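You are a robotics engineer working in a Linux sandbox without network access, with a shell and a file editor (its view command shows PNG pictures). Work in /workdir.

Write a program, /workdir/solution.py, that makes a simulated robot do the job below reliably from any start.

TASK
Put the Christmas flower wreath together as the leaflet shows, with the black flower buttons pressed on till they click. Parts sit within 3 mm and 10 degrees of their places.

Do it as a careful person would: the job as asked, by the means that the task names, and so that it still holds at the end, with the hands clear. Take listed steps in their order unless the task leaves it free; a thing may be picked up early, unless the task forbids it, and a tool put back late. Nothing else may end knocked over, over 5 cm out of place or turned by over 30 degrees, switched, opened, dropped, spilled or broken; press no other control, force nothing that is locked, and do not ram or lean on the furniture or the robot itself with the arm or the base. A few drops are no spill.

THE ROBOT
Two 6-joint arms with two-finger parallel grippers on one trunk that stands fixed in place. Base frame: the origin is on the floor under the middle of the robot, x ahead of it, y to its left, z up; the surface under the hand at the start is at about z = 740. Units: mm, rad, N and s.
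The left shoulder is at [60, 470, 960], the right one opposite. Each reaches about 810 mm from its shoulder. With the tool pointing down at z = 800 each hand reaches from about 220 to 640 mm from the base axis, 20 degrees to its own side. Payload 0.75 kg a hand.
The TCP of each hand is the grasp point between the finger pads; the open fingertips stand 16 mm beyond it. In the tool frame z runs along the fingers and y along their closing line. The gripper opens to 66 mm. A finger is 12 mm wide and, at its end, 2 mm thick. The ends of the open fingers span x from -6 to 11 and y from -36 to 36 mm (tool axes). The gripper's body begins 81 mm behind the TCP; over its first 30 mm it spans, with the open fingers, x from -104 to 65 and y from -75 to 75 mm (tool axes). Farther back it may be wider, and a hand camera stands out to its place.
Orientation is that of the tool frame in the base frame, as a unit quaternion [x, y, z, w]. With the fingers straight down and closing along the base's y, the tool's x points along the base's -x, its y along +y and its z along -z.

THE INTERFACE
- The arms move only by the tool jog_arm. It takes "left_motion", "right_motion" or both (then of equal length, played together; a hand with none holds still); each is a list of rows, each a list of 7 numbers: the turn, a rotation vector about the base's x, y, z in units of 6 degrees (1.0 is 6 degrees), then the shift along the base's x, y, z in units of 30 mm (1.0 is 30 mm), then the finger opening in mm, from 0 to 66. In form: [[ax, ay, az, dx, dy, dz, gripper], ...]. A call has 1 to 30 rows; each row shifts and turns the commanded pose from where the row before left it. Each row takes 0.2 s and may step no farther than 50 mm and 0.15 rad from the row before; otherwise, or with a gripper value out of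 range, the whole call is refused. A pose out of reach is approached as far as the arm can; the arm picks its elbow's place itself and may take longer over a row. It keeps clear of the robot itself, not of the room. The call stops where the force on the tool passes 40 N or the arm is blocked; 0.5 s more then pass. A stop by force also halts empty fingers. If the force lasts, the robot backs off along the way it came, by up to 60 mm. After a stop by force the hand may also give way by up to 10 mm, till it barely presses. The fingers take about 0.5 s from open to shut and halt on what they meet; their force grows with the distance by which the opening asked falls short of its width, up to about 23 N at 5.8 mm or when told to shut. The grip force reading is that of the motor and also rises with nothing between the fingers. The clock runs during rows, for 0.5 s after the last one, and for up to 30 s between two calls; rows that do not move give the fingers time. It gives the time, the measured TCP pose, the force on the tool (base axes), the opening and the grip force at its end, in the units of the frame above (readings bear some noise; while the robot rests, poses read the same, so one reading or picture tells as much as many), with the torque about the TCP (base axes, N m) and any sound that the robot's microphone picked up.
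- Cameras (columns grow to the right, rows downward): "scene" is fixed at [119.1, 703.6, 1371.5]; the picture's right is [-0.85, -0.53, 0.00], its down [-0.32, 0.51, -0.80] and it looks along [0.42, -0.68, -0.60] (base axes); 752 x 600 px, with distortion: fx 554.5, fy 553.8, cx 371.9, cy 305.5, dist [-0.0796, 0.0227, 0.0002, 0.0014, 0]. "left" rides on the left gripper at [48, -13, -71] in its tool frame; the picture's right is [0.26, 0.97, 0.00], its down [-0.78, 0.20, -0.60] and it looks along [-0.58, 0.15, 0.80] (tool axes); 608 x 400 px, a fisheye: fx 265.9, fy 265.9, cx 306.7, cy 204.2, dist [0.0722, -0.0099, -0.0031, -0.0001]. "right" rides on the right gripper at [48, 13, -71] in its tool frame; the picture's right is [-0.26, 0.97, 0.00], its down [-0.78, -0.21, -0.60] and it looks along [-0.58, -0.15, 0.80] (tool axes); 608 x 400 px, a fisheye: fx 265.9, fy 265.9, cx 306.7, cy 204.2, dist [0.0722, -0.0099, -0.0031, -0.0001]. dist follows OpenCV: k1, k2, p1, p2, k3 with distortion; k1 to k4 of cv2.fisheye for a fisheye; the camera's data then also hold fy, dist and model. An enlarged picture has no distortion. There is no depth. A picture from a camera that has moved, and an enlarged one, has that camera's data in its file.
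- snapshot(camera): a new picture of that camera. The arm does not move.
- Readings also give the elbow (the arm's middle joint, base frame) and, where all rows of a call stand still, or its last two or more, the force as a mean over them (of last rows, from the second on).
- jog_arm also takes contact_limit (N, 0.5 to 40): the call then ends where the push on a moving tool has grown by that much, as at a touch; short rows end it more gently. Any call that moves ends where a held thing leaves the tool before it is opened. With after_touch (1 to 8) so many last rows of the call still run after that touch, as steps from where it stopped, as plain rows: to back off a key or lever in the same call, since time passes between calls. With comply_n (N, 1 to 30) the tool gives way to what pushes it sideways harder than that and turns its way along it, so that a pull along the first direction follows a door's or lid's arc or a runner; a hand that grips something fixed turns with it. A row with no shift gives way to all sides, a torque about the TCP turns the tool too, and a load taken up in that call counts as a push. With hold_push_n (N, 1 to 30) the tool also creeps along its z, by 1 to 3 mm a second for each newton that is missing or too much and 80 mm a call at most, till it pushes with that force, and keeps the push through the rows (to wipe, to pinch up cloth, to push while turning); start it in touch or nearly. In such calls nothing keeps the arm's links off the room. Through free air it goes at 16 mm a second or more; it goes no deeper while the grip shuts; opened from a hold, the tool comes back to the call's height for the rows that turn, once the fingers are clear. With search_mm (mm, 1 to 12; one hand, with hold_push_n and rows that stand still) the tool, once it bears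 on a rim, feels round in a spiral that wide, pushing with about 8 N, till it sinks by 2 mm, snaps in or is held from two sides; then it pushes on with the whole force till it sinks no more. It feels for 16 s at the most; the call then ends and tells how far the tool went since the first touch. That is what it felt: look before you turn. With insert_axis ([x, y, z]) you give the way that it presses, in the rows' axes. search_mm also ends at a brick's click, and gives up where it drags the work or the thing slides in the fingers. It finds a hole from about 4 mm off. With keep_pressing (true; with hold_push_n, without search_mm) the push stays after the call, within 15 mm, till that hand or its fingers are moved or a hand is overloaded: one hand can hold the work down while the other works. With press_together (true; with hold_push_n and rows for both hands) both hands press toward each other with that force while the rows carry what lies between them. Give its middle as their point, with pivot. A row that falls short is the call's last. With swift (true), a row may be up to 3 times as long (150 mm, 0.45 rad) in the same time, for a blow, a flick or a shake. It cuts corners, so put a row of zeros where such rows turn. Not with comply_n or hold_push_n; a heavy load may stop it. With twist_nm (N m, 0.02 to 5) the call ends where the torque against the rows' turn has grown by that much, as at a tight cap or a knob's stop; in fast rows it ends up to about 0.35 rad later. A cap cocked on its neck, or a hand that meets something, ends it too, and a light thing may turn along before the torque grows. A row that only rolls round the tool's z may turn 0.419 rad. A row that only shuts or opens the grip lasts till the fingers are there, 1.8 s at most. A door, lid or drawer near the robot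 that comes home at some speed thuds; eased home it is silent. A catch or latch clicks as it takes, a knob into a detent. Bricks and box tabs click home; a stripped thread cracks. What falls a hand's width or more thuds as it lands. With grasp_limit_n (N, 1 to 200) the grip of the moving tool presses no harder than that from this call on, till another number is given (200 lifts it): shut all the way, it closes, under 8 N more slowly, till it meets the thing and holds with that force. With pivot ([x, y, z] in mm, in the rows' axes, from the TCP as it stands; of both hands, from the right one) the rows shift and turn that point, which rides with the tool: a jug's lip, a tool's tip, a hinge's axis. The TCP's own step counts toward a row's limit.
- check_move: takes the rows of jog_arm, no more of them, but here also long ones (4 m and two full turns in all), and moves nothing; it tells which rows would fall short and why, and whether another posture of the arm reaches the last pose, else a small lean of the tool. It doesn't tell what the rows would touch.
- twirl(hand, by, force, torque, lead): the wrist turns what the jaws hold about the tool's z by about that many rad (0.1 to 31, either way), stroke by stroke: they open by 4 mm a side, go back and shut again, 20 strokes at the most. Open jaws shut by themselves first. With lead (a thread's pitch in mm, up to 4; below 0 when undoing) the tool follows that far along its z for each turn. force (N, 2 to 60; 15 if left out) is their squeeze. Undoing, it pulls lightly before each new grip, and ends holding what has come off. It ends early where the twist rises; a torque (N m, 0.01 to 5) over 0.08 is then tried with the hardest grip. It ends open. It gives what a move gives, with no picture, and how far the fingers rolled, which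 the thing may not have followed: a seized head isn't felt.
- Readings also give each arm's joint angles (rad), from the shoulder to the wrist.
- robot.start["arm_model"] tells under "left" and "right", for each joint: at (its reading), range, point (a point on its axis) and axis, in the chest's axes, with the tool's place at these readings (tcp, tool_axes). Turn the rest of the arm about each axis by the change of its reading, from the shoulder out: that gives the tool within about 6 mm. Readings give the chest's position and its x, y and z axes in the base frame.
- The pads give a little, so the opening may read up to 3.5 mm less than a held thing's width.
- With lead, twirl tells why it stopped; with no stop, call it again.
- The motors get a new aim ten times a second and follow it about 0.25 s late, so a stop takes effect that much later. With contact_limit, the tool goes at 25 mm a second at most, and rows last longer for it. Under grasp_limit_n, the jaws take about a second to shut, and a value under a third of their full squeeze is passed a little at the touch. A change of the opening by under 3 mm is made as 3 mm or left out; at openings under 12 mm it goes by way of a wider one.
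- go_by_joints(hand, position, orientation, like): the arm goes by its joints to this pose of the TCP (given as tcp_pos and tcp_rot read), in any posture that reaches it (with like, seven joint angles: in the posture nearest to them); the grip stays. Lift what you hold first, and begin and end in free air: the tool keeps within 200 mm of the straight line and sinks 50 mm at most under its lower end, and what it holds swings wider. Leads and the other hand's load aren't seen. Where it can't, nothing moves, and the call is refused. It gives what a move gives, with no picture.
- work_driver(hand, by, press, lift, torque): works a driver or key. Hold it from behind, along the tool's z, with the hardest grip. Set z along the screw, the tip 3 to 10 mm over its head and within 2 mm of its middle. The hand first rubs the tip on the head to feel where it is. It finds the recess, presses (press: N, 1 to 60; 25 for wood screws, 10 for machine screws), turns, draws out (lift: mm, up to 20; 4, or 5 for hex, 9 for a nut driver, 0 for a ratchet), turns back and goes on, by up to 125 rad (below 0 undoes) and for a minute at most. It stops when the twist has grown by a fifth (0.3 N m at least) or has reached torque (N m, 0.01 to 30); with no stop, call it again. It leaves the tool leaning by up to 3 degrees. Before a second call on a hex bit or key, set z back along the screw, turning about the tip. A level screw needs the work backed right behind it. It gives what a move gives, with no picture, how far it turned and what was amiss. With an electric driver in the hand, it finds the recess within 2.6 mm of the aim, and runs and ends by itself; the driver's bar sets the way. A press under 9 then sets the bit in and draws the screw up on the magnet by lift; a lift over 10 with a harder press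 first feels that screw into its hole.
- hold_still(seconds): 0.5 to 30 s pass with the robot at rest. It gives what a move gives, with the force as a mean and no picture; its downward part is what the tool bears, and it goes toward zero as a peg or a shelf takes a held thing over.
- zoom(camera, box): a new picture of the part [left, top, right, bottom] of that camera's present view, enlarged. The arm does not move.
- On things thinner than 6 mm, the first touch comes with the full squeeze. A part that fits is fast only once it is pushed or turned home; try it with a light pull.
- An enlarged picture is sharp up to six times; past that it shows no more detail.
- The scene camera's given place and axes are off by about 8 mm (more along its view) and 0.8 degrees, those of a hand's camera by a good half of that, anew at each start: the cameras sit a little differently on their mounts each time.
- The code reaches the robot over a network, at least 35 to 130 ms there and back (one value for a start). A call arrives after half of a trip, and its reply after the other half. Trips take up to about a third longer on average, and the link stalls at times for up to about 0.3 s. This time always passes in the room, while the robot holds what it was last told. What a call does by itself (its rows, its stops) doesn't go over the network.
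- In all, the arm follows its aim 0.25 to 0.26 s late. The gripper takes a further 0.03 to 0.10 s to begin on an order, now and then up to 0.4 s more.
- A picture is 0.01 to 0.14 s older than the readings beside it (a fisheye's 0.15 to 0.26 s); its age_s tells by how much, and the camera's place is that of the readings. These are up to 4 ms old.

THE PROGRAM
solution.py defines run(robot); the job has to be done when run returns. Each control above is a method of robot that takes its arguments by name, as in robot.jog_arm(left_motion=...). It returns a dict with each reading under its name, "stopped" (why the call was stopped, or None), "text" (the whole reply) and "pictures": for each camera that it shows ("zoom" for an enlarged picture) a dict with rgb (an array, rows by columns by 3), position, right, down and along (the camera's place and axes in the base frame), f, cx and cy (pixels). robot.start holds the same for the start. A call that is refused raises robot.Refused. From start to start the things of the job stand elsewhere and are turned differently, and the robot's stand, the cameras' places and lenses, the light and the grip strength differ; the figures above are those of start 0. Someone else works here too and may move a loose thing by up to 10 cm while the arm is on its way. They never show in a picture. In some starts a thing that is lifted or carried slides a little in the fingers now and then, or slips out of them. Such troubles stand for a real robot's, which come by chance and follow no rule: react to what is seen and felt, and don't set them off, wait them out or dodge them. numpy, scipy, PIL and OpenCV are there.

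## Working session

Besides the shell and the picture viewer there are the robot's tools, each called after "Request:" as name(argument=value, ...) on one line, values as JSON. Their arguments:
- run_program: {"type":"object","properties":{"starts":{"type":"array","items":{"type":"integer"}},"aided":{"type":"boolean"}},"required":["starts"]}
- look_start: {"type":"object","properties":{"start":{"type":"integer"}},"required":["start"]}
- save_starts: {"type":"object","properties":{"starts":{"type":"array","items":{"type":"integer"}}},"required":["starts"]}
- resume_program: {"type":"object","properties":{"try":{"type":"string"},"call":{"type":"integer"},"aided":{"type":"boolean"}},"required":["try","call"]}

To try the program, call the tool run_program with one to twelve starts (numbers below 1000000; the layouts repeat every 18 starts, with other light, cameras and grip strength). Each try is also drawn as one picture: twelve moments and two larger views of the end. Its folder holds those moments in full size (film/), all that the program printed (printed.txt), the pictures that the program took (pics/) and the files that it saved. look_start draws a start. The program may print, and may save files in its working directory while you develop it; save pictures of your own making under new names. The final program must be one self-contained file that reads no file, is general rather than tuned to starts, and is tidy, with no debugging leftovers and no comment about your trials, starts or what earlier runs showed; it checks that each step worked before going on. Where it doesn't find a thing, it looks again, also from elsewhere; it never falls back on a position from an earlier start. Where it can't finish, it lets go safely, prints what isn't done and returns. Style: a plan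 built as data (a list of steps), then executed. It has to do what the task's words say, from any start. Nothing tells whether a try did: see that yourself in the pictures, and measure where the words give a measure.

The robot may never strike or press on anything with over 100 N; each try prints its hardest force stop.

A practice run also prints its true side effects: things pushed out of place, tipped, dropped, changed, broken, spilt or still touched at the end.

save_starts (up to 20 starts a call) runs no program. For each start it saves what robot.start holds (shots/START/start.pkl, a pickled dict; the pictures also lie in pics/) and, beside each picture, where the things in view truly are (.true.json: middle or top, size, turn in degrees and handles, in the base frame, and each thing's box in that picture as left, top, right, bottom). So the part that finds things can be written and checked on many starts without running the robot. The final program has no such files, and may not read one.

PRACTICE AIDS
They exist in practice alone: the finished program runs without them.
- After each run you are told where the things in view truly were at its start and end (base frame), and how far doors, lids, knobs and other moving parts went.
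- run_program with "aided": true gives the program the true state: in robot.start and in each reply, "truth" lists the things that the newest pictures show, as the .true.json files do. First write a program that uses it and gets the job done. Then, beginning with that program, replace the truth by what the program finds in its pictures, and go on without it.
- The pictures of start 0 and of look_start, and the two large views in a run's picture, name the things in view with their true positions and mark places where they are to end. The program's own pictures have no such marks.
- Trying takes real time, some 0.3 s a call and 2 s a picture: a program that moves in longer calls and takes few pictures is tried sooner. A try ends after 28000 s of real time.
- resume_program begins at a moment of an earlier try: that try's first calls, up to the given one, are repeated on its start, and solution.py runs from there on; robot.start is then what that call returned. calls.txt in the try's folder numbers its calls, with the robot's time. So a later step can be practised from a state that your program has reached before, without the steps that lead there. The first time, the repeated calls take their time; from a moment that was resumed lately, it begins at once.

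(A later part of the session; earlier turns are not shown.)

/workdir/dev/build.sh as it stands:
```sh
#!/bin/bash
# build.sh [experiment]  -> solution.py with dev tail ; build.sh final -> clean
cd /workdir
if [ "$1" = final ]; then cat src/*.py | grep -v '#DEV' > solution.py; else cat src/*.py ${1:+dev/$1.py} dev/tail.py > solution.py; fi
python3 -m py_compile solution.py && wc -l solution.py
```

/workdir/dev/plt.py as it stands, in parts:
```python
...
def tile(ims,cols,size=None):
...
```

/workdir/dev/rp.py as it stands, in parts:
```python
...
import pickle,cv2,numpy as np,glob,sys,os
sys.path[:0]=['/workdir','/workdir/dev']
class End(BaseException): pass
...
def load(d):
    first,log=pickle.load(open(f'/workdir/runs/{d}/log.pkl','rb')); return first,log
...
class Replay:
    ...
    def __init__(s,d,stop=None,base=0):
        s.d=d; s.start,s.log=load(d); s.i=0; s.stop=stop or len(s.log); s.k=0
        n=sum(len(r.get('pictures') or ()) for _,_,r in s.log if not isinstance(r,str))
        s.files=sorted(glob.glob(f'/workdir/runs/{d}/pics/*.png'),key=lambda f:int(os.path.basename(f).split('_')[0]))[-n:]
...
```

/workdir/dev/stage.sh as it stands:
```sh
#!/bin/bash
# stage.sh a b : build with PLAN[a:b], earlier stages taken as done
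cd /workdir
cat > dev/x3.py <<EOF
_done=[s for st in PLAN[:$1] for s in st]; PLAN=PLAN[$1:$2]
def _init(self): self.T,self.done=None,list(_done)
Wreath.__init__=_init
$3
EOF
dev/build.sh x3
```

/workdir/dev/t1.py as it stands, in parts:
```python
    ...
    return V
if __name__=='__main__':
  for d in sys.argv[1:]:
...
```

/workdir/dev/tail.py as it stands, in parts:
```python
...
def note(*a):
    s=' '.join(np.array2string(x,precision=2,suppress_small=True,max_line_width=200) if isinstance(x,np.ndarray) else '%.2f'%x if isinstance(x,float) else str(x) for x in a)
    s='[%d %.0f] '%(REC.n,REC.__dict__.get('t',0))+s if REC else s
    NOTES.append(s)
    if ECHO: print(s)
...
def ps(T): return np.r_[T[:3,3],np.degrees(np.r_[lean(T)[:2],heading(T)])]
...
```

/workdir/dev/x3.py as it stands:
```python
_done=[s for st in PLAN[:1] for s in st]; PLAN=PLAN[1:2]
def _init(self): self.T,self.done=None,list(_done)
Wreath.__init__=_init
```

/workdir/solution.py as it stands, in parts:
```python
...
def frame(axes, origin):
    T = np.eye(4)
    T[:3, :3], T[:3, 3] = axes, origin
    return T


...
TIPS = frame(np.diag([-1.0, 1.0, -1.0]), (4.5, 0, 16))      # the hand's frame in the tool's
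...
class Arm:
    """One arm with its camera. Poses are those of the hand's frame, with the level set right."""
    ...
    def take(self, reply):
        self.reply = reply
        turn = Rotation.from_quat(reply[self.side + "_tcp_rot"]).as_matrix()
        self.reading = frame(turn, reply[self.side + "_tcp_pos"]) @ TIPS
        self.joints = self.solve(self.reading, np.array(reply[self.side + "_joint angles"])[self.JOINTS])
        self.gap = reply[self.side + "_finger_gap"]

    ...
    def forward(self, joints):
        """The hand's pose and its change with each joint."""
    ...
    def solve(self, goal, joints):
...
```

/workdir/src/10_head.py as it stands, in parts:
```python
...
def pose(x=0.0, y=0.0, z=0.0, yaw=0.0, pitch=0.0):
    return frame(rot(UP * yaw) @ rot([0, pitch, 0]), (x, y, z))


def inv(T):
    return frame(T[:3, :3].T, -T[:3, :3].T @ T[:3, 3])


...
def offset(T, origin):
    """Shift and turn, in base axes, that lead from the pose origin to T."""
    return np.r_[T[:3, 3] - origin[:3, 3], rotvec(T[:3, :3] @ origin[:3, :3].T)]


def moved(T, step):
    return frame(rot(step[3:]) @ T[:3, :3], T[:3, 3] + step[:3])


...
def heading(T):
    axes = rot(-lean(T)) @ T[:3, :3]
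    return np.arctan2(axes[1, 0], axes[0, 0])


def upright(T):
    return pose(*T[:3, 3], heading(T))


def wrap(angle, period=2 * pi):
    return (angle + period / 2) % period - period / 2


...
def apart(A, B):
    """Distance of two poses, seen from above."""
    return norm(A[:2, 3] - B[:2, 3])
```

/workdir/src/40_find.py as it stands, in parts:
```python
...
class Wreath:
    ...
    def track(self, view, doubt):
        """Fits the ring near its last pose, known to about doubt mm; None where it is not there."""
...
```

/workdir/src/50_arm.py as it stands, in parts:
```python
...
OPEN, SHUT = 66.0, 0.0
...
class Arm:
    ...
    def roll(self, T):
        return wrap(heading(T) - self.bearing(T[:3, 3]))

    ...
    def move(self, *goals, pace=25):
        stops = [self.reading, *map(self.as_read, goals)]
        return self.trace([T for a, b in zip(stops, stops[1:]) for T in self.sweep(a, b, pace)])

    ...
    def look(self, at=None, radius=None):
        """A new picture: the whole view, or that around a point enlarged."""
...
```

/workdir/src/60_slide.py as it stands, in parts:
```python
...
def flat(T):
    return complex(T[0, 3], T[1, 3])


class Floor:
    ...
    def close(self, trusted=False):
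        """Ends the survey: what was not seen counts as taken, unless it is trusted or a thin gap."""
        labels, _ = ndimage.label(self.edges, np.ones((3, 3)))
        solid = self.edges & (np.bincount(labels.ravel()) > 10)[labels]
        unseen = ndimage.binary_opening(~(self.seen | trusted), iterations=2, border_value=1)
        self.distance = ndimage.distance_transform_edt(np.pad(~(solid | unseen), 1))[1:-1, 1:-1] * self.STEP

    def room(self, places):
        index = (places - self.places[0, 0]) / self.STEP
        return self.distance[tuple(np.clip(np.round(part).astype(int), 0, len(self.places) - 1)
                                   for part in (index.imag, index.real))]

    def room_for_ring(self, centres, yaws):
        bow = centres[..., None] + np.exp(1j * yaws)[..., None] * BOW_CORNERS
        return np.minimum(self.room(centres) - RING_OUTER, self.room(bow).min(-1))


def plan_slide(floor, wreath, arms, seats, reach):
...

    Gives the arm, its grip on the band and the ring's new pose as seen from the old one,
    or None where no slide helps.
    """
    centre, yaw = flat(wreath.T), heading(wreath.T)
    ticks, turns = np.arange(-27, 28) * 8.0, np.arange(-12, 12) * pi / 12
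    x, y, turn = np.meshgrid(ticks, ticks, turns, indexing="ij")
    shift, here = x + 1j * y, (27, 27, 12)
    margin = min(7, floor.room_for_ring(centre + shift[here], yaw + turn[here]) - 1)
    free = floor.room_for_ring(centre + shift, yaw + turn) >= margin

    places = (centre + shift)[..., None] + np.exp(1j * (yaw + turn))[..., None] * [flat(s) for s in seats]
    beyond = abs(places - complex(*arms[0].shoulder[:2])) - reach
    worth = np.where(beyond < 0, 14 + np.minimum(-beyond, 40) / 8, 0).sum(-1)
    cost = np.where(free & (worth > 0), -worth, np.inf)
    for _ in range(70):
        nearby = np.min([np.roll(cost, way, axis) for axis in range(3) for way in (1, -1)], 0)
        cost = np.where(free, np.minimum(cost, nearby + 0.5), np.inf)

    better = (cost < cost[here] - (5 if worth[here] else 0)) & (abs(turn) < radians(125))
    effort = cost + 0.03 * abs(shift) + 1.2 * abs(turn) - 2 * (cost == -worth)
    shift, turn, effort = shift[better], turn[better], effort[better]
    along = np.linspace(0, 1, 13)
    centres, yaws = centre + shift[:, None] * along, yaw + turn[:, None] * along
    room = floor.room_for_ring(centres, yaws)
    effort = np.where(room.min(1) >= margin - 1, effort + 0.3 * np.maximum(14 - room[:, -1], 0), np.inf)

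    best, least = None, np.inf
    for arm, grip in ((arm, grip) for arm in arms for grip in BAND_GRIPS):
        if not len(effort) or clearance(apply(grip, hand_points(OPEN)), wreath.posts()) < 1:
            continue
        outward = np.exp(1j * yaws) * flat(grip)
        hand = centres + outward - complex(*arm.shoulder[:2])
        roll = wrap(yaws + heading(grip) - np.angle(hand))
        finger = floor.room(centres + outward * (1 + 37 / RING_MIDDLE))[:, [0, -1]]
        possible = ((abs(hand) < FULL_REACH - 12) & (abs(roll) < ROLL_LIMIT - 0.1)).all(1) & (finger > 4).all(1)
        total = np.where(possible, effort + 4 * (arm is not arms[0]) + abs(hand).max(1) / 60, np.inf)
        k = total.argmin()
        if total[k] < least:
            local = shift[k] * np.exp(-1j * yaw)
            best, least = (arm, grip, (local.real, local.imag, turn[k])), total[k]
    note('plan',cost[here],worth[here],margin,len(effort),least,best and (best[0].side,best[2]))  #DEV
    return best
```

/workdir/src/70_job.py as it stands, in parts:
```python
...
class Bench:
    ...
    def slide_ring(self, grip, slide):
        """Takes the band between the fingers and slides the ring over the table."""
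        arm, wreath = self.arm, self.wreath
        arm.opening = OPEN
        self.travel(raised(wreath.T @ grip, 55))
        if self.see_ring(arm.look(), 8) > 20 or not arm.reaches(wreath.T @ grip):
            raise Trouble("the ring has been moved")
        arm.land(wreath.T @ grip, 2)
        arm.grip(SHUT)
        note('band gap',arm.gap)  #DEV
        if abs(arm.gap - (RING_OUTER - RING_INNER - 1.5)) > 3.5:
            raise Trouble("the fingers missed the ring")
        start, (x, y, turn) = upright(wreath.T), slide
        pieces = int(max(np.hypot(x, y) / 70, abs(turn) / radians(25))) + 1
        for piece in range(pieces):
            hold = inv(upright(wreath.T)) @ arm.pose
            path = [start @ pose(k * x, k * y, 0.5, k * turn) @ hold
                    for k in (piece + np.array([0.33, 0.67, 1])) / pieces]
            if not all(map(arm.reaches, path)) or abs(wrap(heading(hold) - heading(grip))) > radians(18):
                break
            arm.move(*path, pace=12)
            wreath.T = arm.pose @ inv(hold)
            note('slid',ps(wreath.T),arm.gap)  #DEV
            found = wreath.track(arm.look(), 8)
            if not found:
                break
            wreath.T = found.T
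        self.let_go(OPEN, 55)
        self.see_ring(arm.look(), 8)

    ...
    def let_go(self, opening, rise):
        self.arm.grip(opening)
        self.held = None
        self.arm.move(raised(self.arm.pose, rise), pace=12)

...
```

Request:
resume_program(try="016_start0", call=175)

```text
start 0: the program ran to its end; ended at 623 s after 191 calls; force stops 0; side effects: none; picture: runs/017_start0/film.png
truly, at the start (base frame, mm): wreath ring middle [527.0, -50.0, 759.0], turned -88.0 degrees; wooden leaf pair middle [363.0, 386.0, 760.0], turned -171.0 degrees; pink wooden flower middle [541.0, 350.0, 760.0], turned 99.0 degrees; holly collar middle [369.0, -314.0, 761.0], turned 131.0 degrees; red battery candle middle [535.0, -248.0, 794.0], turned 101.0 degrees; wooden leaf pair middle [373.0, 323.0, 760.0], turned -171.0 degrees; orange wooden flower middle [455.0, 402.0, 760.0], turned 124.0 degrees; holly collar middle [388.0, -412.0, 761.0], turned 131.0 degrees; red battery candle middle [545.0, -303.0, 794.0], turned 101.0 degrees; wooden leaf pair middle [383.0, 260.0, 760.0], turned -171.0 degrees; teal wooden flower middle [475.0, 275.0, 760.0], turned 149.0 degrees; holly collar middle [458.0, -297.0, 761.0], turned 131.0 degrees; red battery candle middle [556.0, -358.0, 794.0], turned 101.0 degrees; wooden leaf pair middle [393.0, 196.0, 760.0], turned -171.0 degrees; yellow wooden flower middle [559.0, 222.0, 760.0], turned 174.0 degrees; holly collar middle [476.0, -395.0, 761.0], turned 131.0 degrees
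truly, at the end (base frame, mm): wreath ring middle [433.0, 15.0, 759.0], turned -90.0 degrees; wooden leaf pair middle [443.0, 112.0, 758.0], turned 141.0 degrees; pink wooden flower middle [346.0, 14.0, 766.0], turned -179.0 degrees; holly collar middle [369.0, -314.0, 761.0], turned 131.0 degrees; wooden leaf pair middle [347.0, 14.0, 758.0], turned 49.0 degrees; orange wooden flower middle [445.0, -84.0, 766.0], turned -90.0 degrees; holly collar middle [388.0, -412.0, 761.0], turned 131.0 degrees; red battery candle middle [545.0, -303.0, 794.0], turned 101.0 degrees; wooden leaf pair middle [541.0, 15.0, 758.0], turned 51.0 degrees; teal wooden flower middle [540.0, 14.0, 766.0], turned -143.0 degrees; red battery candle middle [556.0, -358.0, 794.0], turned 101.0 degrees; wooden leaf pair middle [445.0, -82.0, 758.0], turned -39.0 degrees; yellow wooden flower middle [442.0, 112.0, 766.0], turned 162.0 degrees; holly collar middle [476.0, -395.0, 761.0], turned 131.0 degrees; red battery candle middle [566.0, -413.0, 794.0], turned 101.0 degrees; flower button middle [466.0, 337.0, 763.0], turned 99.0 degrees
```

```bash
cd /workdir && cat runs/017_start0/notes.txt | cut -c1-110 | grep 'STEP\|TROUB\|STOP\|CHECK\|misfit\|slid\|gap\|plan\|at grip\|see' | grep -v 'held\|band gap' | head -70; grep -A1 slid runs/017_start0/notes.txt | cut -c1-100 | head -24; grep found runs/017_start0/notes.txt | grep -i 'button' | head -20
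```

```text
[24 358] STEP flower orange [ 0.  97.5  8.   0.   0.  90. ]
[26 362] see [456.33 399.67 757.37  -0.32  -0.25  50.8 ] 0.90 [0.22 0.11 0.42 0.01 0.01 0.  ]
[29 367] at grip [-0.1   0.08 -0.66] [0.05 0.49 0.14] 0.92
[30 368] gap 44.60
[35 377] misfit [-0.23 -0.12 19.08] [ 0.11 -0.04  0.16]
[37 379] misfit [0.51 0.31 0.38] [ 0.17 -0.15  0.15]
[40 383] CHECK flower [-0.07 -0.48  0.49  0.02 -0.08  0.1 ] 0.93
[40 383] STEP flower teal [-97.5   0.    8.    0.    0.  180. ]
[42 386] see [475.56 272.71 756.67   0.07   0.46   3.9 ] 0.92 [0.23 0.1  0.43 0.01 0.01 0.  ]
[44 388] at grip [-0.94 -0.06 -1.44] [-0.29  0.4   0.1 ] 0.93
[45 390] gap 44.60
[52 404] misfit [-0.44  0.33 19.35] [-0.04 -0.23  0.35]
[54 406] misfit [-0.14  0.47  0.26] [-0.02 -0.21  0.34]
[57 410] CHECK flower [-0.4   0.61  0.17 -0.24  0.43  0.5 ] 0.92
[65 422] plan -22.05 0.00 7 48 -14.58 ('left', (np.float64(8.527006162853368), np.float64(-7.435735733514248),
[70 433] slid [423.72   6.46 754.51  -0.36   0.04 -25.18] 51.50
[72 435] slid [427.17   3.37 754.88  -0.21   0.29 -47.38] 51.50
[76 439] plan inf 0.00 7 17 inf None
[76 439] TROUBLE the ring cannot be brought within reach
[88 458] plan -16.50 0.00 7 100 -10.17 ('left', (np.float64(0.3447812047040415), np.float64(-11.30845373695638
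[93 467] slid [425.89   1.93 754.8   -0.18  -0.1  -65.26] 51.10
[95 469] slid [422.09  -2.43 754.6   -0.16   0.12 -83.9 ] 51.10
[97 471] slid [ 423.35   -2.76  754.45   -0.15    0.21 -102.  ] 51.10
[99 473] slid [ 421.45   -4.38  754.27   -0.01    0.11 -120.67] 51.10
[103 476] plan -19.00 19.00 7 0 inf None
[103 476] STEP flower yellow [ -0.  -97.5   8.    0.    0.  -90. ]
[105 482] see [560.32 221.19 756.48   0.27  -0.01  29.77] 0.92 [0.23 0.1  0.43 0.01 0.01 0.  ]
[108 488] at grip [-0.23 -0.25  0.33] [-0.14  0.31 -0.12] 0.91
[109 489] gap 45.00
[115 500] misfit [-0.34 -0.8  19.7 ] [-0.3  -0.14  0.29]
[121 513] misfit [-0.5  -0.32 20.15] [ 0.1   0.22 -0.07]
[123 515] misfit [-0.11  0.18  0.37] [ 0.08  0.35 -0.09]
[126 519] CHECK flower [ 0.11  0.09  0.46 -0.18 -0.03 -0.09] 0.91
[134 532] plan -13.48 0.00 7 85 -5.92 ('left', (np.float64(-10.954990849799849), np.float64(2.8263360523479113
[139 543] slid [ 423.01    1.63  754.04   -0.24    0.21 -135.64] 51.50
[143 547] plan -15.00 0.00 7 68 -6.84 ('left', (np.float64(-5.654596483927029), np.float64(5.659111114297023),
[148 554] slid [ 425.56    1.88  754.31   -0.07    0.34 -135.39] 51.50
[152 559] plan -15.00 0.00 7 56 -6.81 ('left', (np.float64(-5.669538544514115), np.float64(5.644141448641128),
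[157 566] slid [ 428.67    1.92  753.86   -0.05    0.23 -135.41] 51.50
[161 570] plan -14.94 0.00 7 55 -6.58 ('left', (np.float64(-16.99183009876354), np.float64(5.592647842905312),
[166 580] slid [ 436.87    7.46  754.8    -0.07   -0.17 -156.85] 51.10
[168 582] slid [ 445.47   12.    754.17    0.03    0.03 -178.95] 51.10
[172 585] plan -17.94 14.76 7 0 inf None
[172 585] STEP flower pink [97.5  0.   8.   0.   0.   0. ]
[174 591] see [541.17 348.48 756.74   0.09   0.13  26.86] 0.90 [0.24 0.12 0.48 0.01 0.01 0.  ]
[178 598] at grip [ 0.75 -0.08  0.56] [ 0.02 -0.25 -0.07] 0.91
[179 600] gap 45.00
[185 611] misfit [-0.24 -0.28 19.26] [-0.13 -0.15  0.09]
[187 614] misfit [0.13 0.2  0.44] [-0.24 -0.07  0.41]
[190 617] CHECK flower [ 0.01 -0.09  0.56 -0.04 -0.2   0.42] 0.91
[70 433] slid [423.72   6.46 754.51  -0.36   0.04 -25.18] 51.50
[71 433] ring [423.81   6.7  754.96  -0.29  -0.24 -25.16] q 0.71 134 marks 61 98 [0.15 0.11 0.12 0.1
[72 435] slid [427.17   3.37 754.88  -0.21   0.29 -47.38] 51.50
[73 435] ring [427.41   3.52 755.07  -0.47  -0.33 -47.15] q 0.73 136 marks 62 98 [0.17 0.08 0.12 0.1
--
[93 467] slid [425.89   1.93 754.8   -0.18  -0.1  -65.26] 51.10
[94 467] ring [424.79   1.77 754.46  -0.03   0.01 -65.84] q 0.75 141 marks 47 88 [0.08 0.11 0.1  0.1
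[95 469] slid [422.09  -2.43 754.6   -0.16   0.12 -83.9 ] 51.10
[96 469] ring [421.41  -2.87 754.48   0.    -0.05 -84.35] q 0.75 143 marks 50 88 [0.1  0.1  0.1  0.1
[97 471] slid [ 423.35   -2.76  754.45   -0.15    0.21 -102.  ] 51.10
[98 471] ring [ 422.88   -2.84  754.37   -0.05    0.   -102.3 ] q 0.78 151 marks 54 88 [0.11 0.08 0.
[99 473] slid [ 421.45   -4.38  754.27   -0.01    0.11 -120.67] 51.10
[100 473] ring [ 421.3    -4.35  754.47   -0.16   -0.09 -120.72] q 0.76 145 marks 53 88 [0.12 0.07 0
--
[139 543] slid [ 423.01    1.63  754.04   -0.24    0.21 -135.64] 51.50
[140 543] ring [ 423.74    3.5   754.14   -0.22    0.02 -134.97] q 0.71 130 marks 61 98 [0.18 0.08 0
--
[148 554] slid [ 425.56    1.88  754.31   -0.07    0.34 -135.39] 51.50
[149 554] ring [ 425.73    2.99  754.02   -0.1     0.05 -135.23] q 0.68 128 marks 58 98 [0.17 0.07 0
--
[157 566] slid [ 428.67    1.92  753.86   -0.05    0.23 -135.41] 51.50
[158 566] ring [ 428.68    2.82  754.3    -0.19    0.07 -135.24] q 0.68 126 marks 59 98 [0.18 0.08 0
--
[166 580] slid [ 436.87    7.46  754.8    -0.07   -0.17 -156.85] 51.10
[22 355] found button None [313.48 153.14 739.14  -0.08   0.04  -0.  ] 1.00
[22 355] found button None [468.21 333.03 737.36  -0.17  -0.2    0.  ] 0.99
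[22 355] found button None [558.48 430.91 736.29   0.1   -0.17  -0.  ] 0.99
[24 358] found button None [465.93 337.07 741.19   0.2    0.01   0.  ] 1.00
[24 358] found button None [556.91 433.51 738.41   0.23  -0.07  -0.  ] 0.99
```

```bash
cd /workdir && python3 - <<'E'
import sys; sys.path.insert(0,'dev')
import plt,cv2,glob
cv2.imwrite('pics/a.png',plt.tile([cv2.imread(f) for f in sorted(glob.glob('runs/01[67]_start0/floor*.png'))],3,500))
E
```

```text
(no output)
```

View /workdir/pics/a.png

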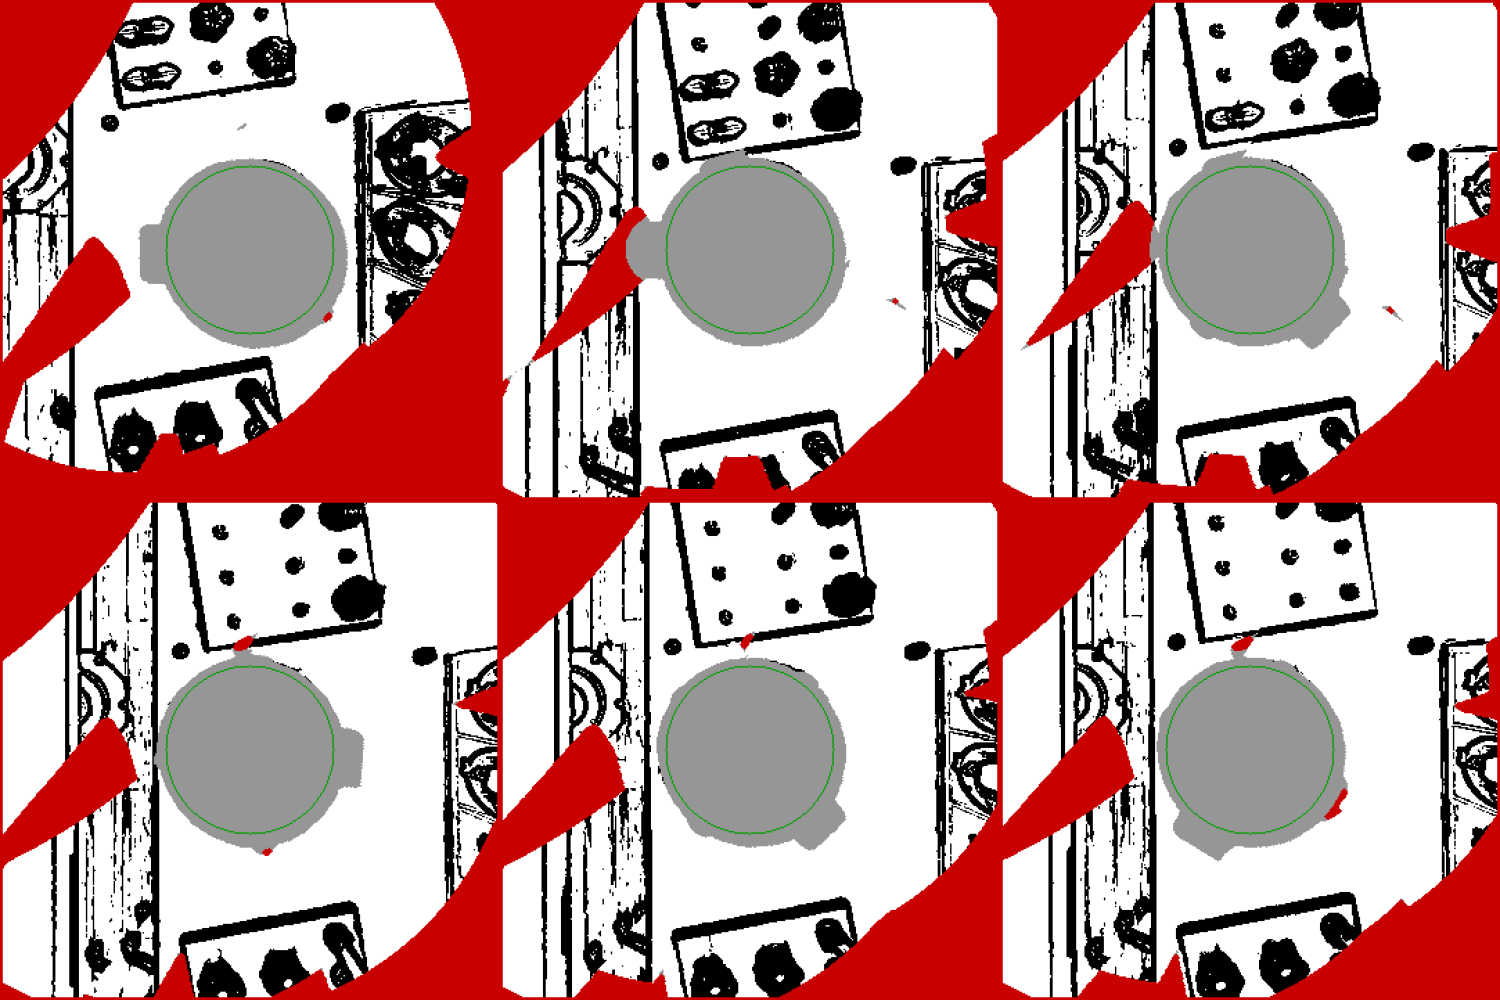

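```bash
cd /workdir && python3 - <<'E'
p='src/60_slide.py'; s=open(p).read()
s=s.replace('iterations=2, border_value=1','iterations=4, border_value=1')
a=s.index('    margin = min(7,'); b=s.index('    shift, turn, effort = shift[better]')
s=s[:a]+'''    room = floor.room_for_ring(centre + shift, yaw + turn)
    margin = min(7, room[here] - 1)
    free, toll = room >= margin, 0.5 + 0.06 * np.maximum(16 - room, 0)

    places = (centre + shift)[..., None] + np.exp(1j * (yaw + turn))[..., None] * [flat(s) for s in seats]
    beyond = abs(places - complex(*arms[0].shoulder[:2])) - reach
    count = (beyond < 0).sum(-1)
    worth = 16 * count + np.clip(-beyond, 0, 25).sum(-1) / 10 + 0.15 * np.minimum(room, 25)
    cost = np.where(free & (count > 0), -worth, np.inf)
    for _ in range(70):
        nearby = np.min([np.roll(cost, way, axis) for axis in range(3) for way in (1, -1)], 0)
        cost = np.where(free, np.minimum(cost, nearby + toll), np.inf)

    enough = -worth[here] - 8 if count[here] else cost[here]
    better = (cost < min(enough, cost[here])) & (abs(turn) < radians(125))
    effort = cost + 0.02 * abs(shift) + 0.8 * abs(turn) - 2 * (cost == -worth)
'''+s[b:]
s=s.replace("effort + 0.3 * np.maximum(14 - room[:, -1], 0)","effort + 0.2 * np.maximum(16 - room[:, -1], 0)")
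s=s.replace("note('plan',cost[here],worth[here],margin,len(effort),least,best and (best[0].side,best[2]))","note('plan',cost[here],count[here],margin,len(effort),least,best and best[0].side,np.array(best[2] if best else 0))")
open(p,'w').write(s)
p='src/70_job.py'; s=open(p).read()
a=s.index('        for piece in range(pieces):'); b=s.index('        self.let_go(OPEN, 55)')
s=s[:a]+'''        lag = np.zeros(6)
        for piece in range(pieces + 1):
            hold = inv(upright(wreath.T)) @ arm.pose
            marks = [start @ pose(k * x, k * y, 0.5, k * turn)
                     for k in np.minimum((piece + np.array([0.33, 0.67, 1])) / pieces, 1)]
            path = [moved(mark @ hold, lag) for mark in marks]
            if not all(map(arm.reaches, path)) or abs(wrap(heading(hold) - heading(grip))) > radians(18):
                break
            arm.move(*path, pace=12)
            wreath.T = arm.pose @ inv(hold)
            note('slid',ps(wreath.T),ps(marks[-1])[[0,1,5]],arm.gap)  #DEV
            found = wreath.track(arm.look(), 8)
            if not found:
                break
            wreath.T = found.T
            lag[:2] = np.clip(lag[:2] + 0.7 * offset(marks[-1], wreath.T)[:2], -6, 6)
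            if piece == pieces - 1 and apart(marks[-1], wreath.T) < 3:
                break
'''+s[b:]
open(p,'w').write(s)
E
dev/stage.sh 2 3; tail -1 runs/017_start0/calls.txt
```

```text
1563 solution.py
366 622.8 s jog_arm
```

Request:
resume_program(try="017_start0", call=366)

```text
start 0: the program ran to its end; ended at 1038 s after 222 calls; force stops 1, the hardest at 41 N; side effects: wr button3 is still touched; wr button3 does not stay where it was left; picture: runs/018_start0/film.png
truly, at the start (base frame, mm): wreath ring middle [527.0, -50.0, 759.0], turned -88.0 degrees; wooden leaf pair middle [363.0, 386.0, 760.0], turned -171.0 degrees; pink wooden flower middle [541.0, 350.0, 760.0], turned 99.0 degrees; holly collar middle [369.0, -314.0, 761.0], turned 131.0 degrees; red battery candle middle [535.0, -248.0, 794.0], turned 101.0 degrees; wooden leaf pair middle [373.0, 323.0, 760.0], turned -171.0 degrees; orange wooden flower middle [455.0, 402.0, 760.0], turned 124.0 degrees; holly collar middle [388.0, -412.0, 761.0], turned 131.0 degrees; red battery candle middle [545.0, -303.0, 794.0], turned 101.0 degrees; wooden leaf pair middle [383.0, 260.0, 760.0], turned -171.0 degrees; teal wooden flower middle [475.0, 275.0, 760.0], turned 149.0 degrees; holly collar middle [458.0, -297.0, 761.0], turned 131.0 degrees; red battery candle middle [556.0, -358.0, 794.0], turned 101.0 degrees; wooden leaf pair middle [393.0, 196.0, 760.0], turned -171.0 degrees; yellow wooden flower middle [559.0, 222.0, 760.0], turned 174.0 degrees; holly collar middle [476.0, -395.0, 761.0], turned 131.0 degrees
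truly, at the end (base frame, mm): wreath ring middle [437.0, 12.0, 759.0], turned 89.0 degrees; wooden leaf pair middle [424.0, -85.0, 758.0], turned -41.0 degrees; pink wooden flower middle [524.0, 11.0, 766.0], turned -1.0 degrees; holly collar middle [369.0, -314.0, 761.0], turned 131.0 degrees; wooden leaf pair middle [522.0, 11.0, 758.0], turned -132.0 degrees; orange wooden flower middle [427.0, 111.0, 766.0], turned 88.0 degrees; holly collar middle [388.0, -412.0, 761.0], turned 131.0 degrees; red battery candle middle [545.0, -303.0, 794.0], turned 101.0 degrees; wooden leaf pair middle [328.0, 14.0, 758.0], turned -131.0 degrees; teal wooden flower middle [330.0, 15.0, 766.0], turned 36.0 degrees; red battery candle middle [556.0, -358.0, 794.0], turned 101.0 degrees; wooden leaf pair middle [427.0, 109.0, 758.0], turned 137.0 degrees; yellow wooden flower middle [425.0, -85.0, 766.0], turned -20.0 degrees; holly collar middle [476.0, -395.0, 761.0], turned 131.0 degrees; red battery candle middle [566.0, -413.0, 794.0], turned 101.0 degrees; flower button middle [522.0, 11.0, 778.0], turned -130.0 degrees
.py", line 1514, in run
    bench.work_through(stage)
    ~~~~~~~~~~~~~~~~~~^^^^^^^
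  File "solution.py", line 1493, in work_through
    self.advance(todo)
    ~~~~~~~~~~~~^^^^^^
  File "solution.py", line 1470, in advance
    self.place(step)
    ~~~~~~~~~~^^^^^^
  File "solution.py", line 1420, in place
    observe(1)
    ~~~~~~~^^^
  File "solution.py", line 1405, in observe
    self.see_held(view, doubt)
    ~~~~~~~~~~~~~^^^^^^^^^^^^^
  File "solution.py", line 1347, in see_held
    raise Trouble(f"the {held.kind.name} is not in the hand")
<run_path>.Trouble: the button is not in the hand
```

```bash
cd /workdir && cat runs/018_start0/notes.txt | grep -v 'found\|colour\| ring\| land\|^ \|slid\|plan' | cut -c1-260 | head -75
```

```text
[24 661] STEP button None [ -0.  -97.5  16.    0.    0.  -90. ]
[26 666] see [316.25 150.94 735.7    0.76   0.18  -0.  ] 0.87 [0.41 0.34 1.63 0.03 0.03 0.  ]
[32 679] at grip [-0.24  0.91 -0.81] [0.31 0.38 0.03] 0.70
[33 680] gap 14.60
[36 685] held [-1.17  0.55 -4.44  0.54  0.4  44.66] 0.66 gap 14.60
[42 698] held [-1.22  0.5  -4.46  0.6   0.42 44.66] 0.58 gap 14.60
[42 698] misfit [0.22 0.12 9.61] [ 0.06  0.21 -0.04]
[43 700] force [ 4.5 -4.   4.4]
[44 700] held [-1.35  0.5  -4.21  0.46  0.63 44.66] 0.56 gap 14.60
[44 700] misfit [ 0.92  0.57 -0.13] [-0.02  0.39 -0.09]
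[45 703] pressed 8 {'stopped': None, 'time_s': 702.6, 'left_tcp_pos': [448.0, 104.6, 785.1], 'left_tcp_rot': [0.384, 0.923, -0.005, 0.011], 'left_wrist_force': [-3.2, 2.5, 10.8], 'left_mean force': [-2.3, 1.06, 11.24], 'left_moment': [0.17, 0.11, 0.03], 'left_
[46 703] held [-1.83  0.42 -3.7   0.58  1.21 44.67] 0.76 gap 14.60
[46 703] misfit [ 1.28  0.36 -2.45] [ 0.24  0.54 -0.06]
[47 706] pressed 18 {'stopped': None, 'time_s': 705.7, 'left_tcp_pos': [448.7, 104.0, 784.8], 'left_tcp_rot': [0.383, 0.923, -0.005, 0.013], 'left_wrist_force': [-11.6, 10.4, 20.2], 'left_mean force': [-9.05, 7.61, 20.44], 'left_moment': [0.19, 0.11, 0.0], 'le
[48 706] held [-2.12  0.42 -3.32  0.58  1.6  44.67] 0.72 gap 13.90
[48 706] misfit [ 1.71  0.33 -2.34] [ 0.38  0.65 -0.04]
[49 709] pressed 28 {'stopped': None, 'time_s': 708.9, 'left_tcp_pos': [449.3, 103.9, 784.6], 'left_tcp_rot': [0.383, 0.923, -0.006, 0.015], 'left_wrist_force': [-12.8, 10.7, 32.2], 'left_mean force': [-11.92, 10.47, 31.03], 'left_moment': [0.75, 0.71, 0.01], 
[50 709] held [-2.36  0.39 -2.96  0.56  1.94 44.68] 0.77 gap 13.90
[50 709] misfit [ 1.51  0.3  -2.06] [0.61 0.71 0.08]
[53 713] CHECK button [ 0.06 -0.8  -0.41 -0.04 -0.09 -0.  ] 0.58
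[53 713] STEP button None [97.5  0.  16.   0.   0.   0. ]
[57 718] see [466.51 336.2  752.9   -0.05   0.84  -0.  ] 0.81 [0.43 0.22 1.21 0.02 0.03 0.  ]
[60 724] at grip [-0.23  0.15  0.33] [-0.22  0.12  0.06] 0.74
[61 725] gap 13.90
[64 731] held [-0.19  0.51 -2.16  0.28  0.03 14.95] 0.81 gap 13.90
[70 744] held [-0.25  0.42 -2.12  0.36  0.09 14.95] 0.53 gap 13.90
[70 744] misfit [-0.54  0.21 10.97] [ 0.25 -0.28  0.02]
[71 746] force [ 2.7 -5.5  5.3]
[72 746] held [-0.18  0.5  -2.2   0.34  0.03 14.95] 0.62 gap 13.90
[72 746] misfit [0.74 0.43 0.78] [-0.16 -0.33  0.25]
[73 749] pressed 8 {'stopped': None, 'time_s': 748.8, 'left_tcp_pos': [348.9, 6.1, 784.6], 'left_tcp_rot': [0.503, 0.864, 0.0, 0.011], 'left_wrist_force': [-3.9, 5.3, 11.6], 'left_mean force': [-2.64, 3.43, 11.59], 'left_moment': [0.12, 0.05, -0.03], 'left_fin
[74 749] held [-0.13  0.45 -2.37  0.44 -0.1  14.95] 0.59 gap 13.90
[74 749] misfit [ 1.74  0.41 -1.36] [-0.39 -0.6   0.31]
[75 752] pressed 18 {'stopped': None, 'time_s': 752.0, 'left_tcp_pos': [349.3, 5.6, 784.5], 'left_tcp_rot': [0.503, 0.864, -0.001, 0.012], 'left_wrist_force': [-2.2, 2.7, 20.4], 'left_mean force': [-5.36, 7.35, 20.23], 'left_moment': [0.65, 0.31, 0.0], 'left_f
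[76 752] held [-0.4   0.43 -2.44  0.43 -0.1  14.95] 0.60 gap 13.90
[76 752] misfit [ 1.9   0.35 -1.49] [-0.55 -0.65  0.3 ]
[77 754] STOP jog_arm stopped in row 9 (left hand): the force on the tool passed its limit at 41 N (the readings are from after the stop); the commanded pose is now the measured one []
[77 754] pressed 28 {'stopped': 'stopped in row 9 (left hand): the force on the tool passed its limit at 41 N (the readings are from after the stop); the commanded pose is now the measured one', 'time_s': 754.5, 'left_tcp_pos': [349.9, 5.0, 784.3], 'left_tcp_r
[78 754] held [-1.03  0.33 -2.55  0.35 -0.1  14.95] 0.56 gap 13.90
[78 754] misfit [ 2.15  0.27 -1.69] [-0.87 -0.66  0.31]
[81 757] CHECK button [-0.49  0.43 -1.3  -0.14  0.05 -0.  ] 0.74
[91 771] twist 0.00 1.05 [0.21 1.08 0.61 0.61]
[95 779] band gap 51.50
[113 808] band gap 51.50
[124 820] STEP button None [ 0.  97.5 16.   0.   0.  90. ]
[126 825] see [553.76 431.85 744.91  -0.19   0.53  -0.  ] 0.87 [0.36 0.2  1.28 0.02 0.03 0.  ]
[132 838] at grip [-1.27 -0.2  -0.44] [ 0.11  0.35 -0.02] 0.73
[133 839] gap 14.90
[136 845] held [-1.62  0.55 -4.13  0.53  0.27 -0.03] 0.68 gap 14.90
[142 858] held [-1.59  0.5  -4.06  0.47  0.36 -0.03] 0.37 gap 14.90
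[142 858] held [-1.18 -0.22 -5.24  0.4   0.22 -0.03] 0.29 gap 14.90
[142 858] TROUBLE the button is not in the hand
[152 883] STEP button None [ 0.  97.5 16.   0.   0.  90. ]
[154 888] see [552.53 430.97 745.     0.03   0.6    0.  ] 0.84 [0.44 0.23 1.51 0.02 0.03 0.  ]
[160 901] at grip [ 0.55 -0.   -0.31] [-0.01  0.15 -0.02] 0.74
[161 903] gap 14.90
[164 909] held [ 0.74  0.57 -4.44  0.32  0.1  -0.02] 0.70 gap 14.90
[170 922] held [ 0.79  0.65 -4.43  0.25  0.1  -0.02] 0.37 gap 14.90
[170 922] held [-1.89 -0.24 -1.32  0.43  0.22 -0.02] 0.25 gap 14.90
[170 922] TROUBLE the button is not in the hand
[180 946] STEP button None [ 0.  97.5 16.   0.   0.  90. ]
[182 951] see [551.63 431.03 744.42   0.11   0.15  -0.  ] 0.90 [0.39 0.22 1.42 0.02 0.03 0.  ]
[188 964] at grip [ 0.94  0.47 -0.38] [-0.03  0.27 -0.02] 0.68
[189 966] gap 14.90
[192 972] held [ 1.2   0.51 -4.65  0.31  0.03 -0.02] 0.66 gap 14.90
[196 980] held [ 1.11  0.45 -4.65  0.32  0.05 -0.02] 0.38 gap 14.90
[196 980] held [ 0.78  0.39 -4.13  0.28  0.04 -0.02] 0.35 gap 14.90
[196 980] TROUBLE the button is not in the hand
[206 1004] STEP button None [ 0.  97.5 16.   0.   0.  90. ]
[208 1009] see [549.93 430.45 745.05   0.18   0.62  -0.  ] 0.86 [0.4  0.22 1.4  0.02 0.03 0.  ]
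[214 1022] at grip [-0.12  0.27 -0.55] [-0.3  0.1  0.1] 0.74
[215 1024] gap 14.90
[218 1030] held [ 0.32  0.44 -5.68  0.34  0.29  0.09] 0.63 gap 14.90
[222 1037] held [ 0.32  0.47 -5.58  0.22  0.36  0.09] 0.36 gap 14.90
[222 1037] held [-0.1   0.47 -4.82  0.29  0.31  0.09] 0.36 gap 14.90
```

```bash
cd /workdir && grep pressed runs/018_start0/notes.txt | cut -c200-700 | head -4; cat > dev/pp.py <<'E'
"pictures of a run by my call numbers: pp.py run n n n ... (crop: env C=x0,y0,x1,y1)"
import sys; sys.path.insert(0,'/workdir/dev')
from rp import *
import plt
def files(d):
    r=Replay(d); k=0; F={}
    for i,(n,kw,rep) in enumerate(r.log):
        if not isinstance(rep,str) and rep.get('pictures'): F[i+1]=r.files[k]; k+=1
    return F
if __name__=='__main__':
    F=files(sys.argv[1]); ims=[]; c=[int(x) for x in os.environ.get('C','0,0,608,400').split(',')]; k=float(os.environ.get('K',1))
    for n in map(int,sys.argv[2:]):
        n=max(i for i in F if i<=n); im=cv2.imread(F[n]); im=im[c[1]:c[3],c[0]:c[2]] if im.shape[:2]==(400,608) else cv2.resize(im,(c[2]-c[0],c[3]-c[1]),interpolation=cv2.INTER_AREA)
        im=cv2.resize(im,None,fx=k,fy=k,interpolation=cv2.INTER_CUBIC); cv2.putText(im,str(n),(3,15),0,0.55,(255,0,255),2); ims.append(im)
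    cv2.imwrite('/workdir/pics/a.png',plt.tile(ims,max(1,min(len(ims),int(1560//ims[0].shape[1])))))
E
C=225,110,385,260 K=2.4 python3 dev/pp.py 018_start0 26 32 36 42 44 46 50 53 57 60 70 142
```

```text
-2.3, 1.06, 11.24], 'left_moment': [0.17, 0.11, 0.03], 'left_finger_gap': 14.6, 'left_gripper_force': 23.3, "left joints allow a turn about the tool's z of": [2.967, -2.967], 'heard': 'snap'}
: [-9.05, 7.61, 20.44], 'left_moment': [0.19, 0.11, 0.0], 'left_finger_gap': 13.9, 'left_gripper_force': 23.1, "left joints allow a turn about the tool's z of": [2.967, -2.967], 'heard': 'pop'}
: [-11.92, 10.47, 31.03], 'left_moment': [0.75, 0.71, 0.01], 'left_finger_gap': 13.9, 'left_gripper_force': 23.1, "left joints allow a turn about the tool's z of": [2.967, -2.967]}
, 3.43, 11.59], 'left_moment': [0.12, 0.05, -0.03], 'left_finger_gap': 13.9, 'left_gripper_force': 22.9, "left joints allow a turn about the tool's z of": [2.967, -2.967]}
```

View /workdir/pics/a.png

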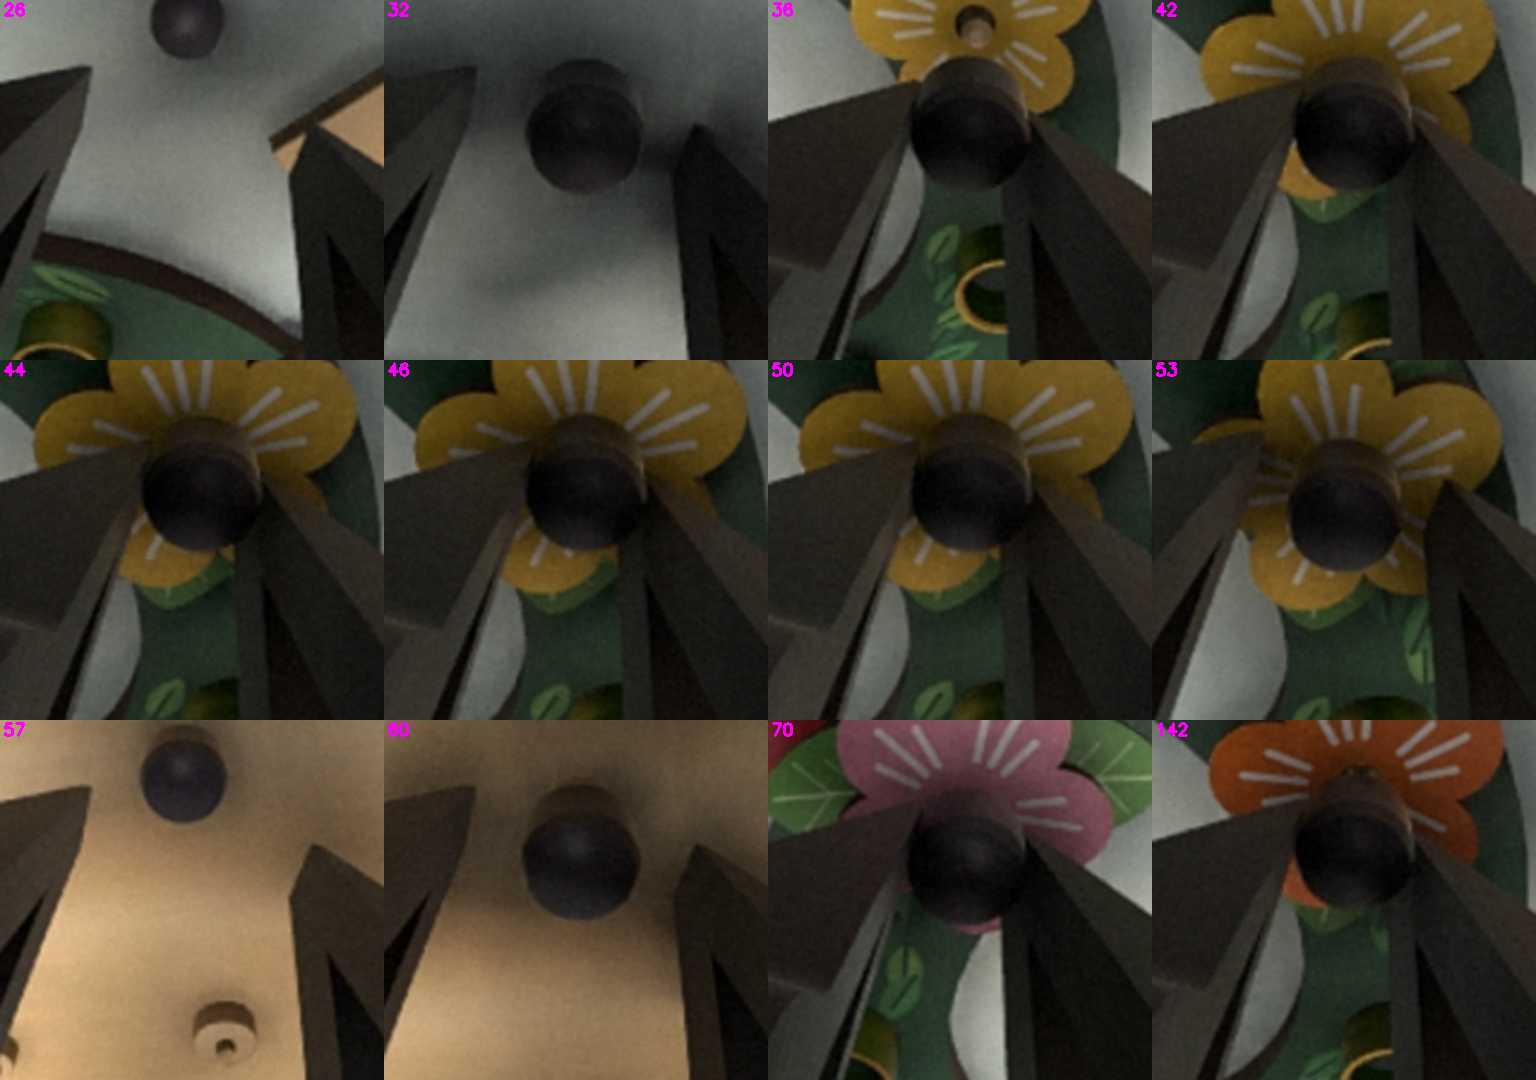

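```bash
cd /workdir && python3 - <<'E'
import sys; sys.path.insert(0,'dev')
from rp import *
for d in ('016_start0','017_start0','018_start0'):
    f,log=load(d)
    for i,(n,k,r) in enumerate(log):
        if not isinstance(r,str) and r.get('heard'): print(d,i+1,n,r['heard'],r['left_tcp_pos'],r['left_wrist_force'],r['left_finger_gap'])
for i in (42,44,46,48,50,51,70,72,74,76): r=log[i][2]; print(i+1,r['left_tcp_pos'],r['left_wrist_force'],r['left_finger_gap'],r.get('heard'))
print(log[46][2]['text'][-400:])
E
cat runs/018_start0/printed.txt | head -5; ls shots/7 shots/7/pics; python3 -c "
import json;d=json.load(open('/workdir/shots/7/pics/000_scene.true.json'));print(str(d)[:900])"
```

```text
018_start0 45 jog_arm snap [448.0, 104.6, 785.1] [-3.2, 2.5, 10.8] 14.6
018_start0 47 jog_arm pop [448.7, 104.0, 784.8] [-11.6, 10.4, 20.2] 13.9
43 [447.1, 105.3, 788.0] [4.5, -4.0, 4.4] 14.6 None
45 [448.0, 104.6, 785.1] [-3.2, 2.5, 10.8] 14.6 snap
47 [448.7, 104.0, 784.8] [-11.6, 10.4, 20.2] 13.9 pop
49 [449.3, 103.9, 784.6] [-12.8, 10.7, 32.2] 13.9 None
51 [448.9, 103.6, 785.6] [-0.9, 1.2, -0.6] 27.0 None
52 [445.4, 107.7, 787.0] [12.0, -12.1, -7.2] 27.0 None
71 [348.4, 6.9, 786.4] [2.7, -5.5, 5.3] 13.9 None
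73 [348.9, 6.1, 784.6] [-3.9, 5.3, 11.6] 13.9 None
75 [349.3, 5.6, 784.5] [-2.2, 2.7, 20.4] 13.9 None
77 [349.9, 5.0, 784.3] [-4.0, 7.4, 6.7] 13.9 None
orce: [1.76, 0.08, -0.44]
right_moment: [-0.01, 0.04, 0.0]
right_finger_gap: 66.0
right_gripper_force: 0.1
right_joint angles: [-0.056, -0.368, 0.0, 2.142, 0.063, 1.372, -0.068]
right_elbow: [8.0, -467.1, 1260.9]
left joints allow a turn about the tool's z of: [2.967, -2.967]
chest position: [-0.5, 0.2, 960.0]
chest axes: [[1.0, 0.0, 0.0005], [0.0, 1.0, -0.0001], [-0.0005, 0.0001, 1.0]]
heard: pop
.py", line 1514, in run
    bench.work_through(stage)
    ~~~~~~~~~~~~~~~~~~^^^^^^^
  File "solution.py", line 1493, in work_through
    self.advance(todo)
shots/7:
pics
start.pkl

shots/7/pics:
000_left.json
000_left.png
000_left.true.json
000_right.json
000_right.png
000_right.true.json
000_scene.json
000_scene.png
000_scene.true.json
{'time_s': 0.0, 'things': [{'name': 'wreath ring', 'centre': [479.0, 58.0, 759.0], 'size': [245.0, 267.0, 37.0], 'yaw': 16.0, 'tilt': 0, 'foot_top_z': [740.0, 777.0], 'box': [312, 278, 441, 374]}, {'name': 'wooden leaf pair', 'centre': [412.0, 479.0, 760.0], 'size': [77.0, 26.0, 8.0], 'yaw': 178.0, 'tilt': 0, 'foot_top_z': [756.0, 764.0], 'box': [245, 492, 290, 526]}, {'name': 'pink wooden flower', 'centre': [579.0, 411.0, 760.0], 'size': [47.0, 48.0, 8.0], 'yaw': 88.0, 'tilt': 0, 'foot_top_z': [756.0, 764.0], 'box': [195, 409, 227, 434]}, {'name': 'holly collar', 'centre': [391.0, -186.0, 761.0], 'size': [59.0, 51.0, 10.0], 'yaw': 120.0, 'tilt': 0, 'foot_top_z': [756.0, 766.0], 'box': [456, 257, 482, 275]}, {'name': 'red battery candle', 'centre': [566.0, -150.0, 794.0], 'size': [21.0, 21.0, 93.0], 'yaw': 90.0, 'tilt': 0, 'foot_top_z': [748.0, 841.0], 'box': [386, 220, 395, 255]}, {'nam
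```

```bash
cd /workdir && cat > dev/kp.py <<'E'
import sys; sys.path.insert(0,'/workdir/dev')
from rp import *
from solution import *
import plt
D=[]
for d in sys.argv[1:]:
    r=Replay(d); a=Arm(r,'left'); aim=None
    for n,k,rep in r.log:
        if isinstance(rep,str) or 'left_tcp_pos' not in rep: continue
        a.take(rep)
        if n=='go_by_joints' and k['hand']=='left': aim=frame(Rotation.from_quat(k['orientation']).as_matrix(),k['position'])
        elif 'left_motion' in k and aim is not None:
            for row in k['left_motion']: aim=moved(aim,np.r_[np.array(row[3:6])*30,np.array(row[:3])*radians(6)])
            if rep['stopped'] or 'hold_push_n' in k or any('out of reach' in x for x in rep): aim=None; continue
            q=np.array(rep['left_joint angles'])[a.JOINTS]; qa=a.solve(aim@TIPS,a.joints); T,J=a.forward(a.joints)
            F=np.array(rep['left_wrist_force']); M=np.array(rep['left_moment'])*1000+np.cross((T@inv(TIPS))[:3,3]-T[:3,3],F)
            D.append(np.r_[qa-a.joints,-J.T@np.r_[F,M]/1000,a.joints])
D=np.array(D); P=[]
for j in range(6):
    A=np.c_[D[:,j],np.ones(len(D)),D[:,13],D[:,14]]; c=np.linalg.lstsq(A,D[:,6+j],rcond=None)[0]; print(j,c.round(2),'res',np.std(A@c-D[:,6+j]).round(3),'range',np.ptp(D[:,6+j]).round(2))
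E
python3 dev/kp.py 016_start0 017_start0 018_start0
```

```text
0 [52.34  0.32 -0.21 -0.14] res 0.338 range 4.61
1 [84.87 -4.21  3.8   2.93] res 2.309 range 13.61
2 [179.14   0.53  -0.95   0.86] res 2.668 range 13.13
3 [ 4.07  0.15 -0.09 -0.09] res 0.139 range 1.35
4 [-26.37  -0.47  -1.09   0.81] res 1.917 range 9.88
5 [ 4.69 -0.09  0.07  0.05] res 0.054 range 0.63
```

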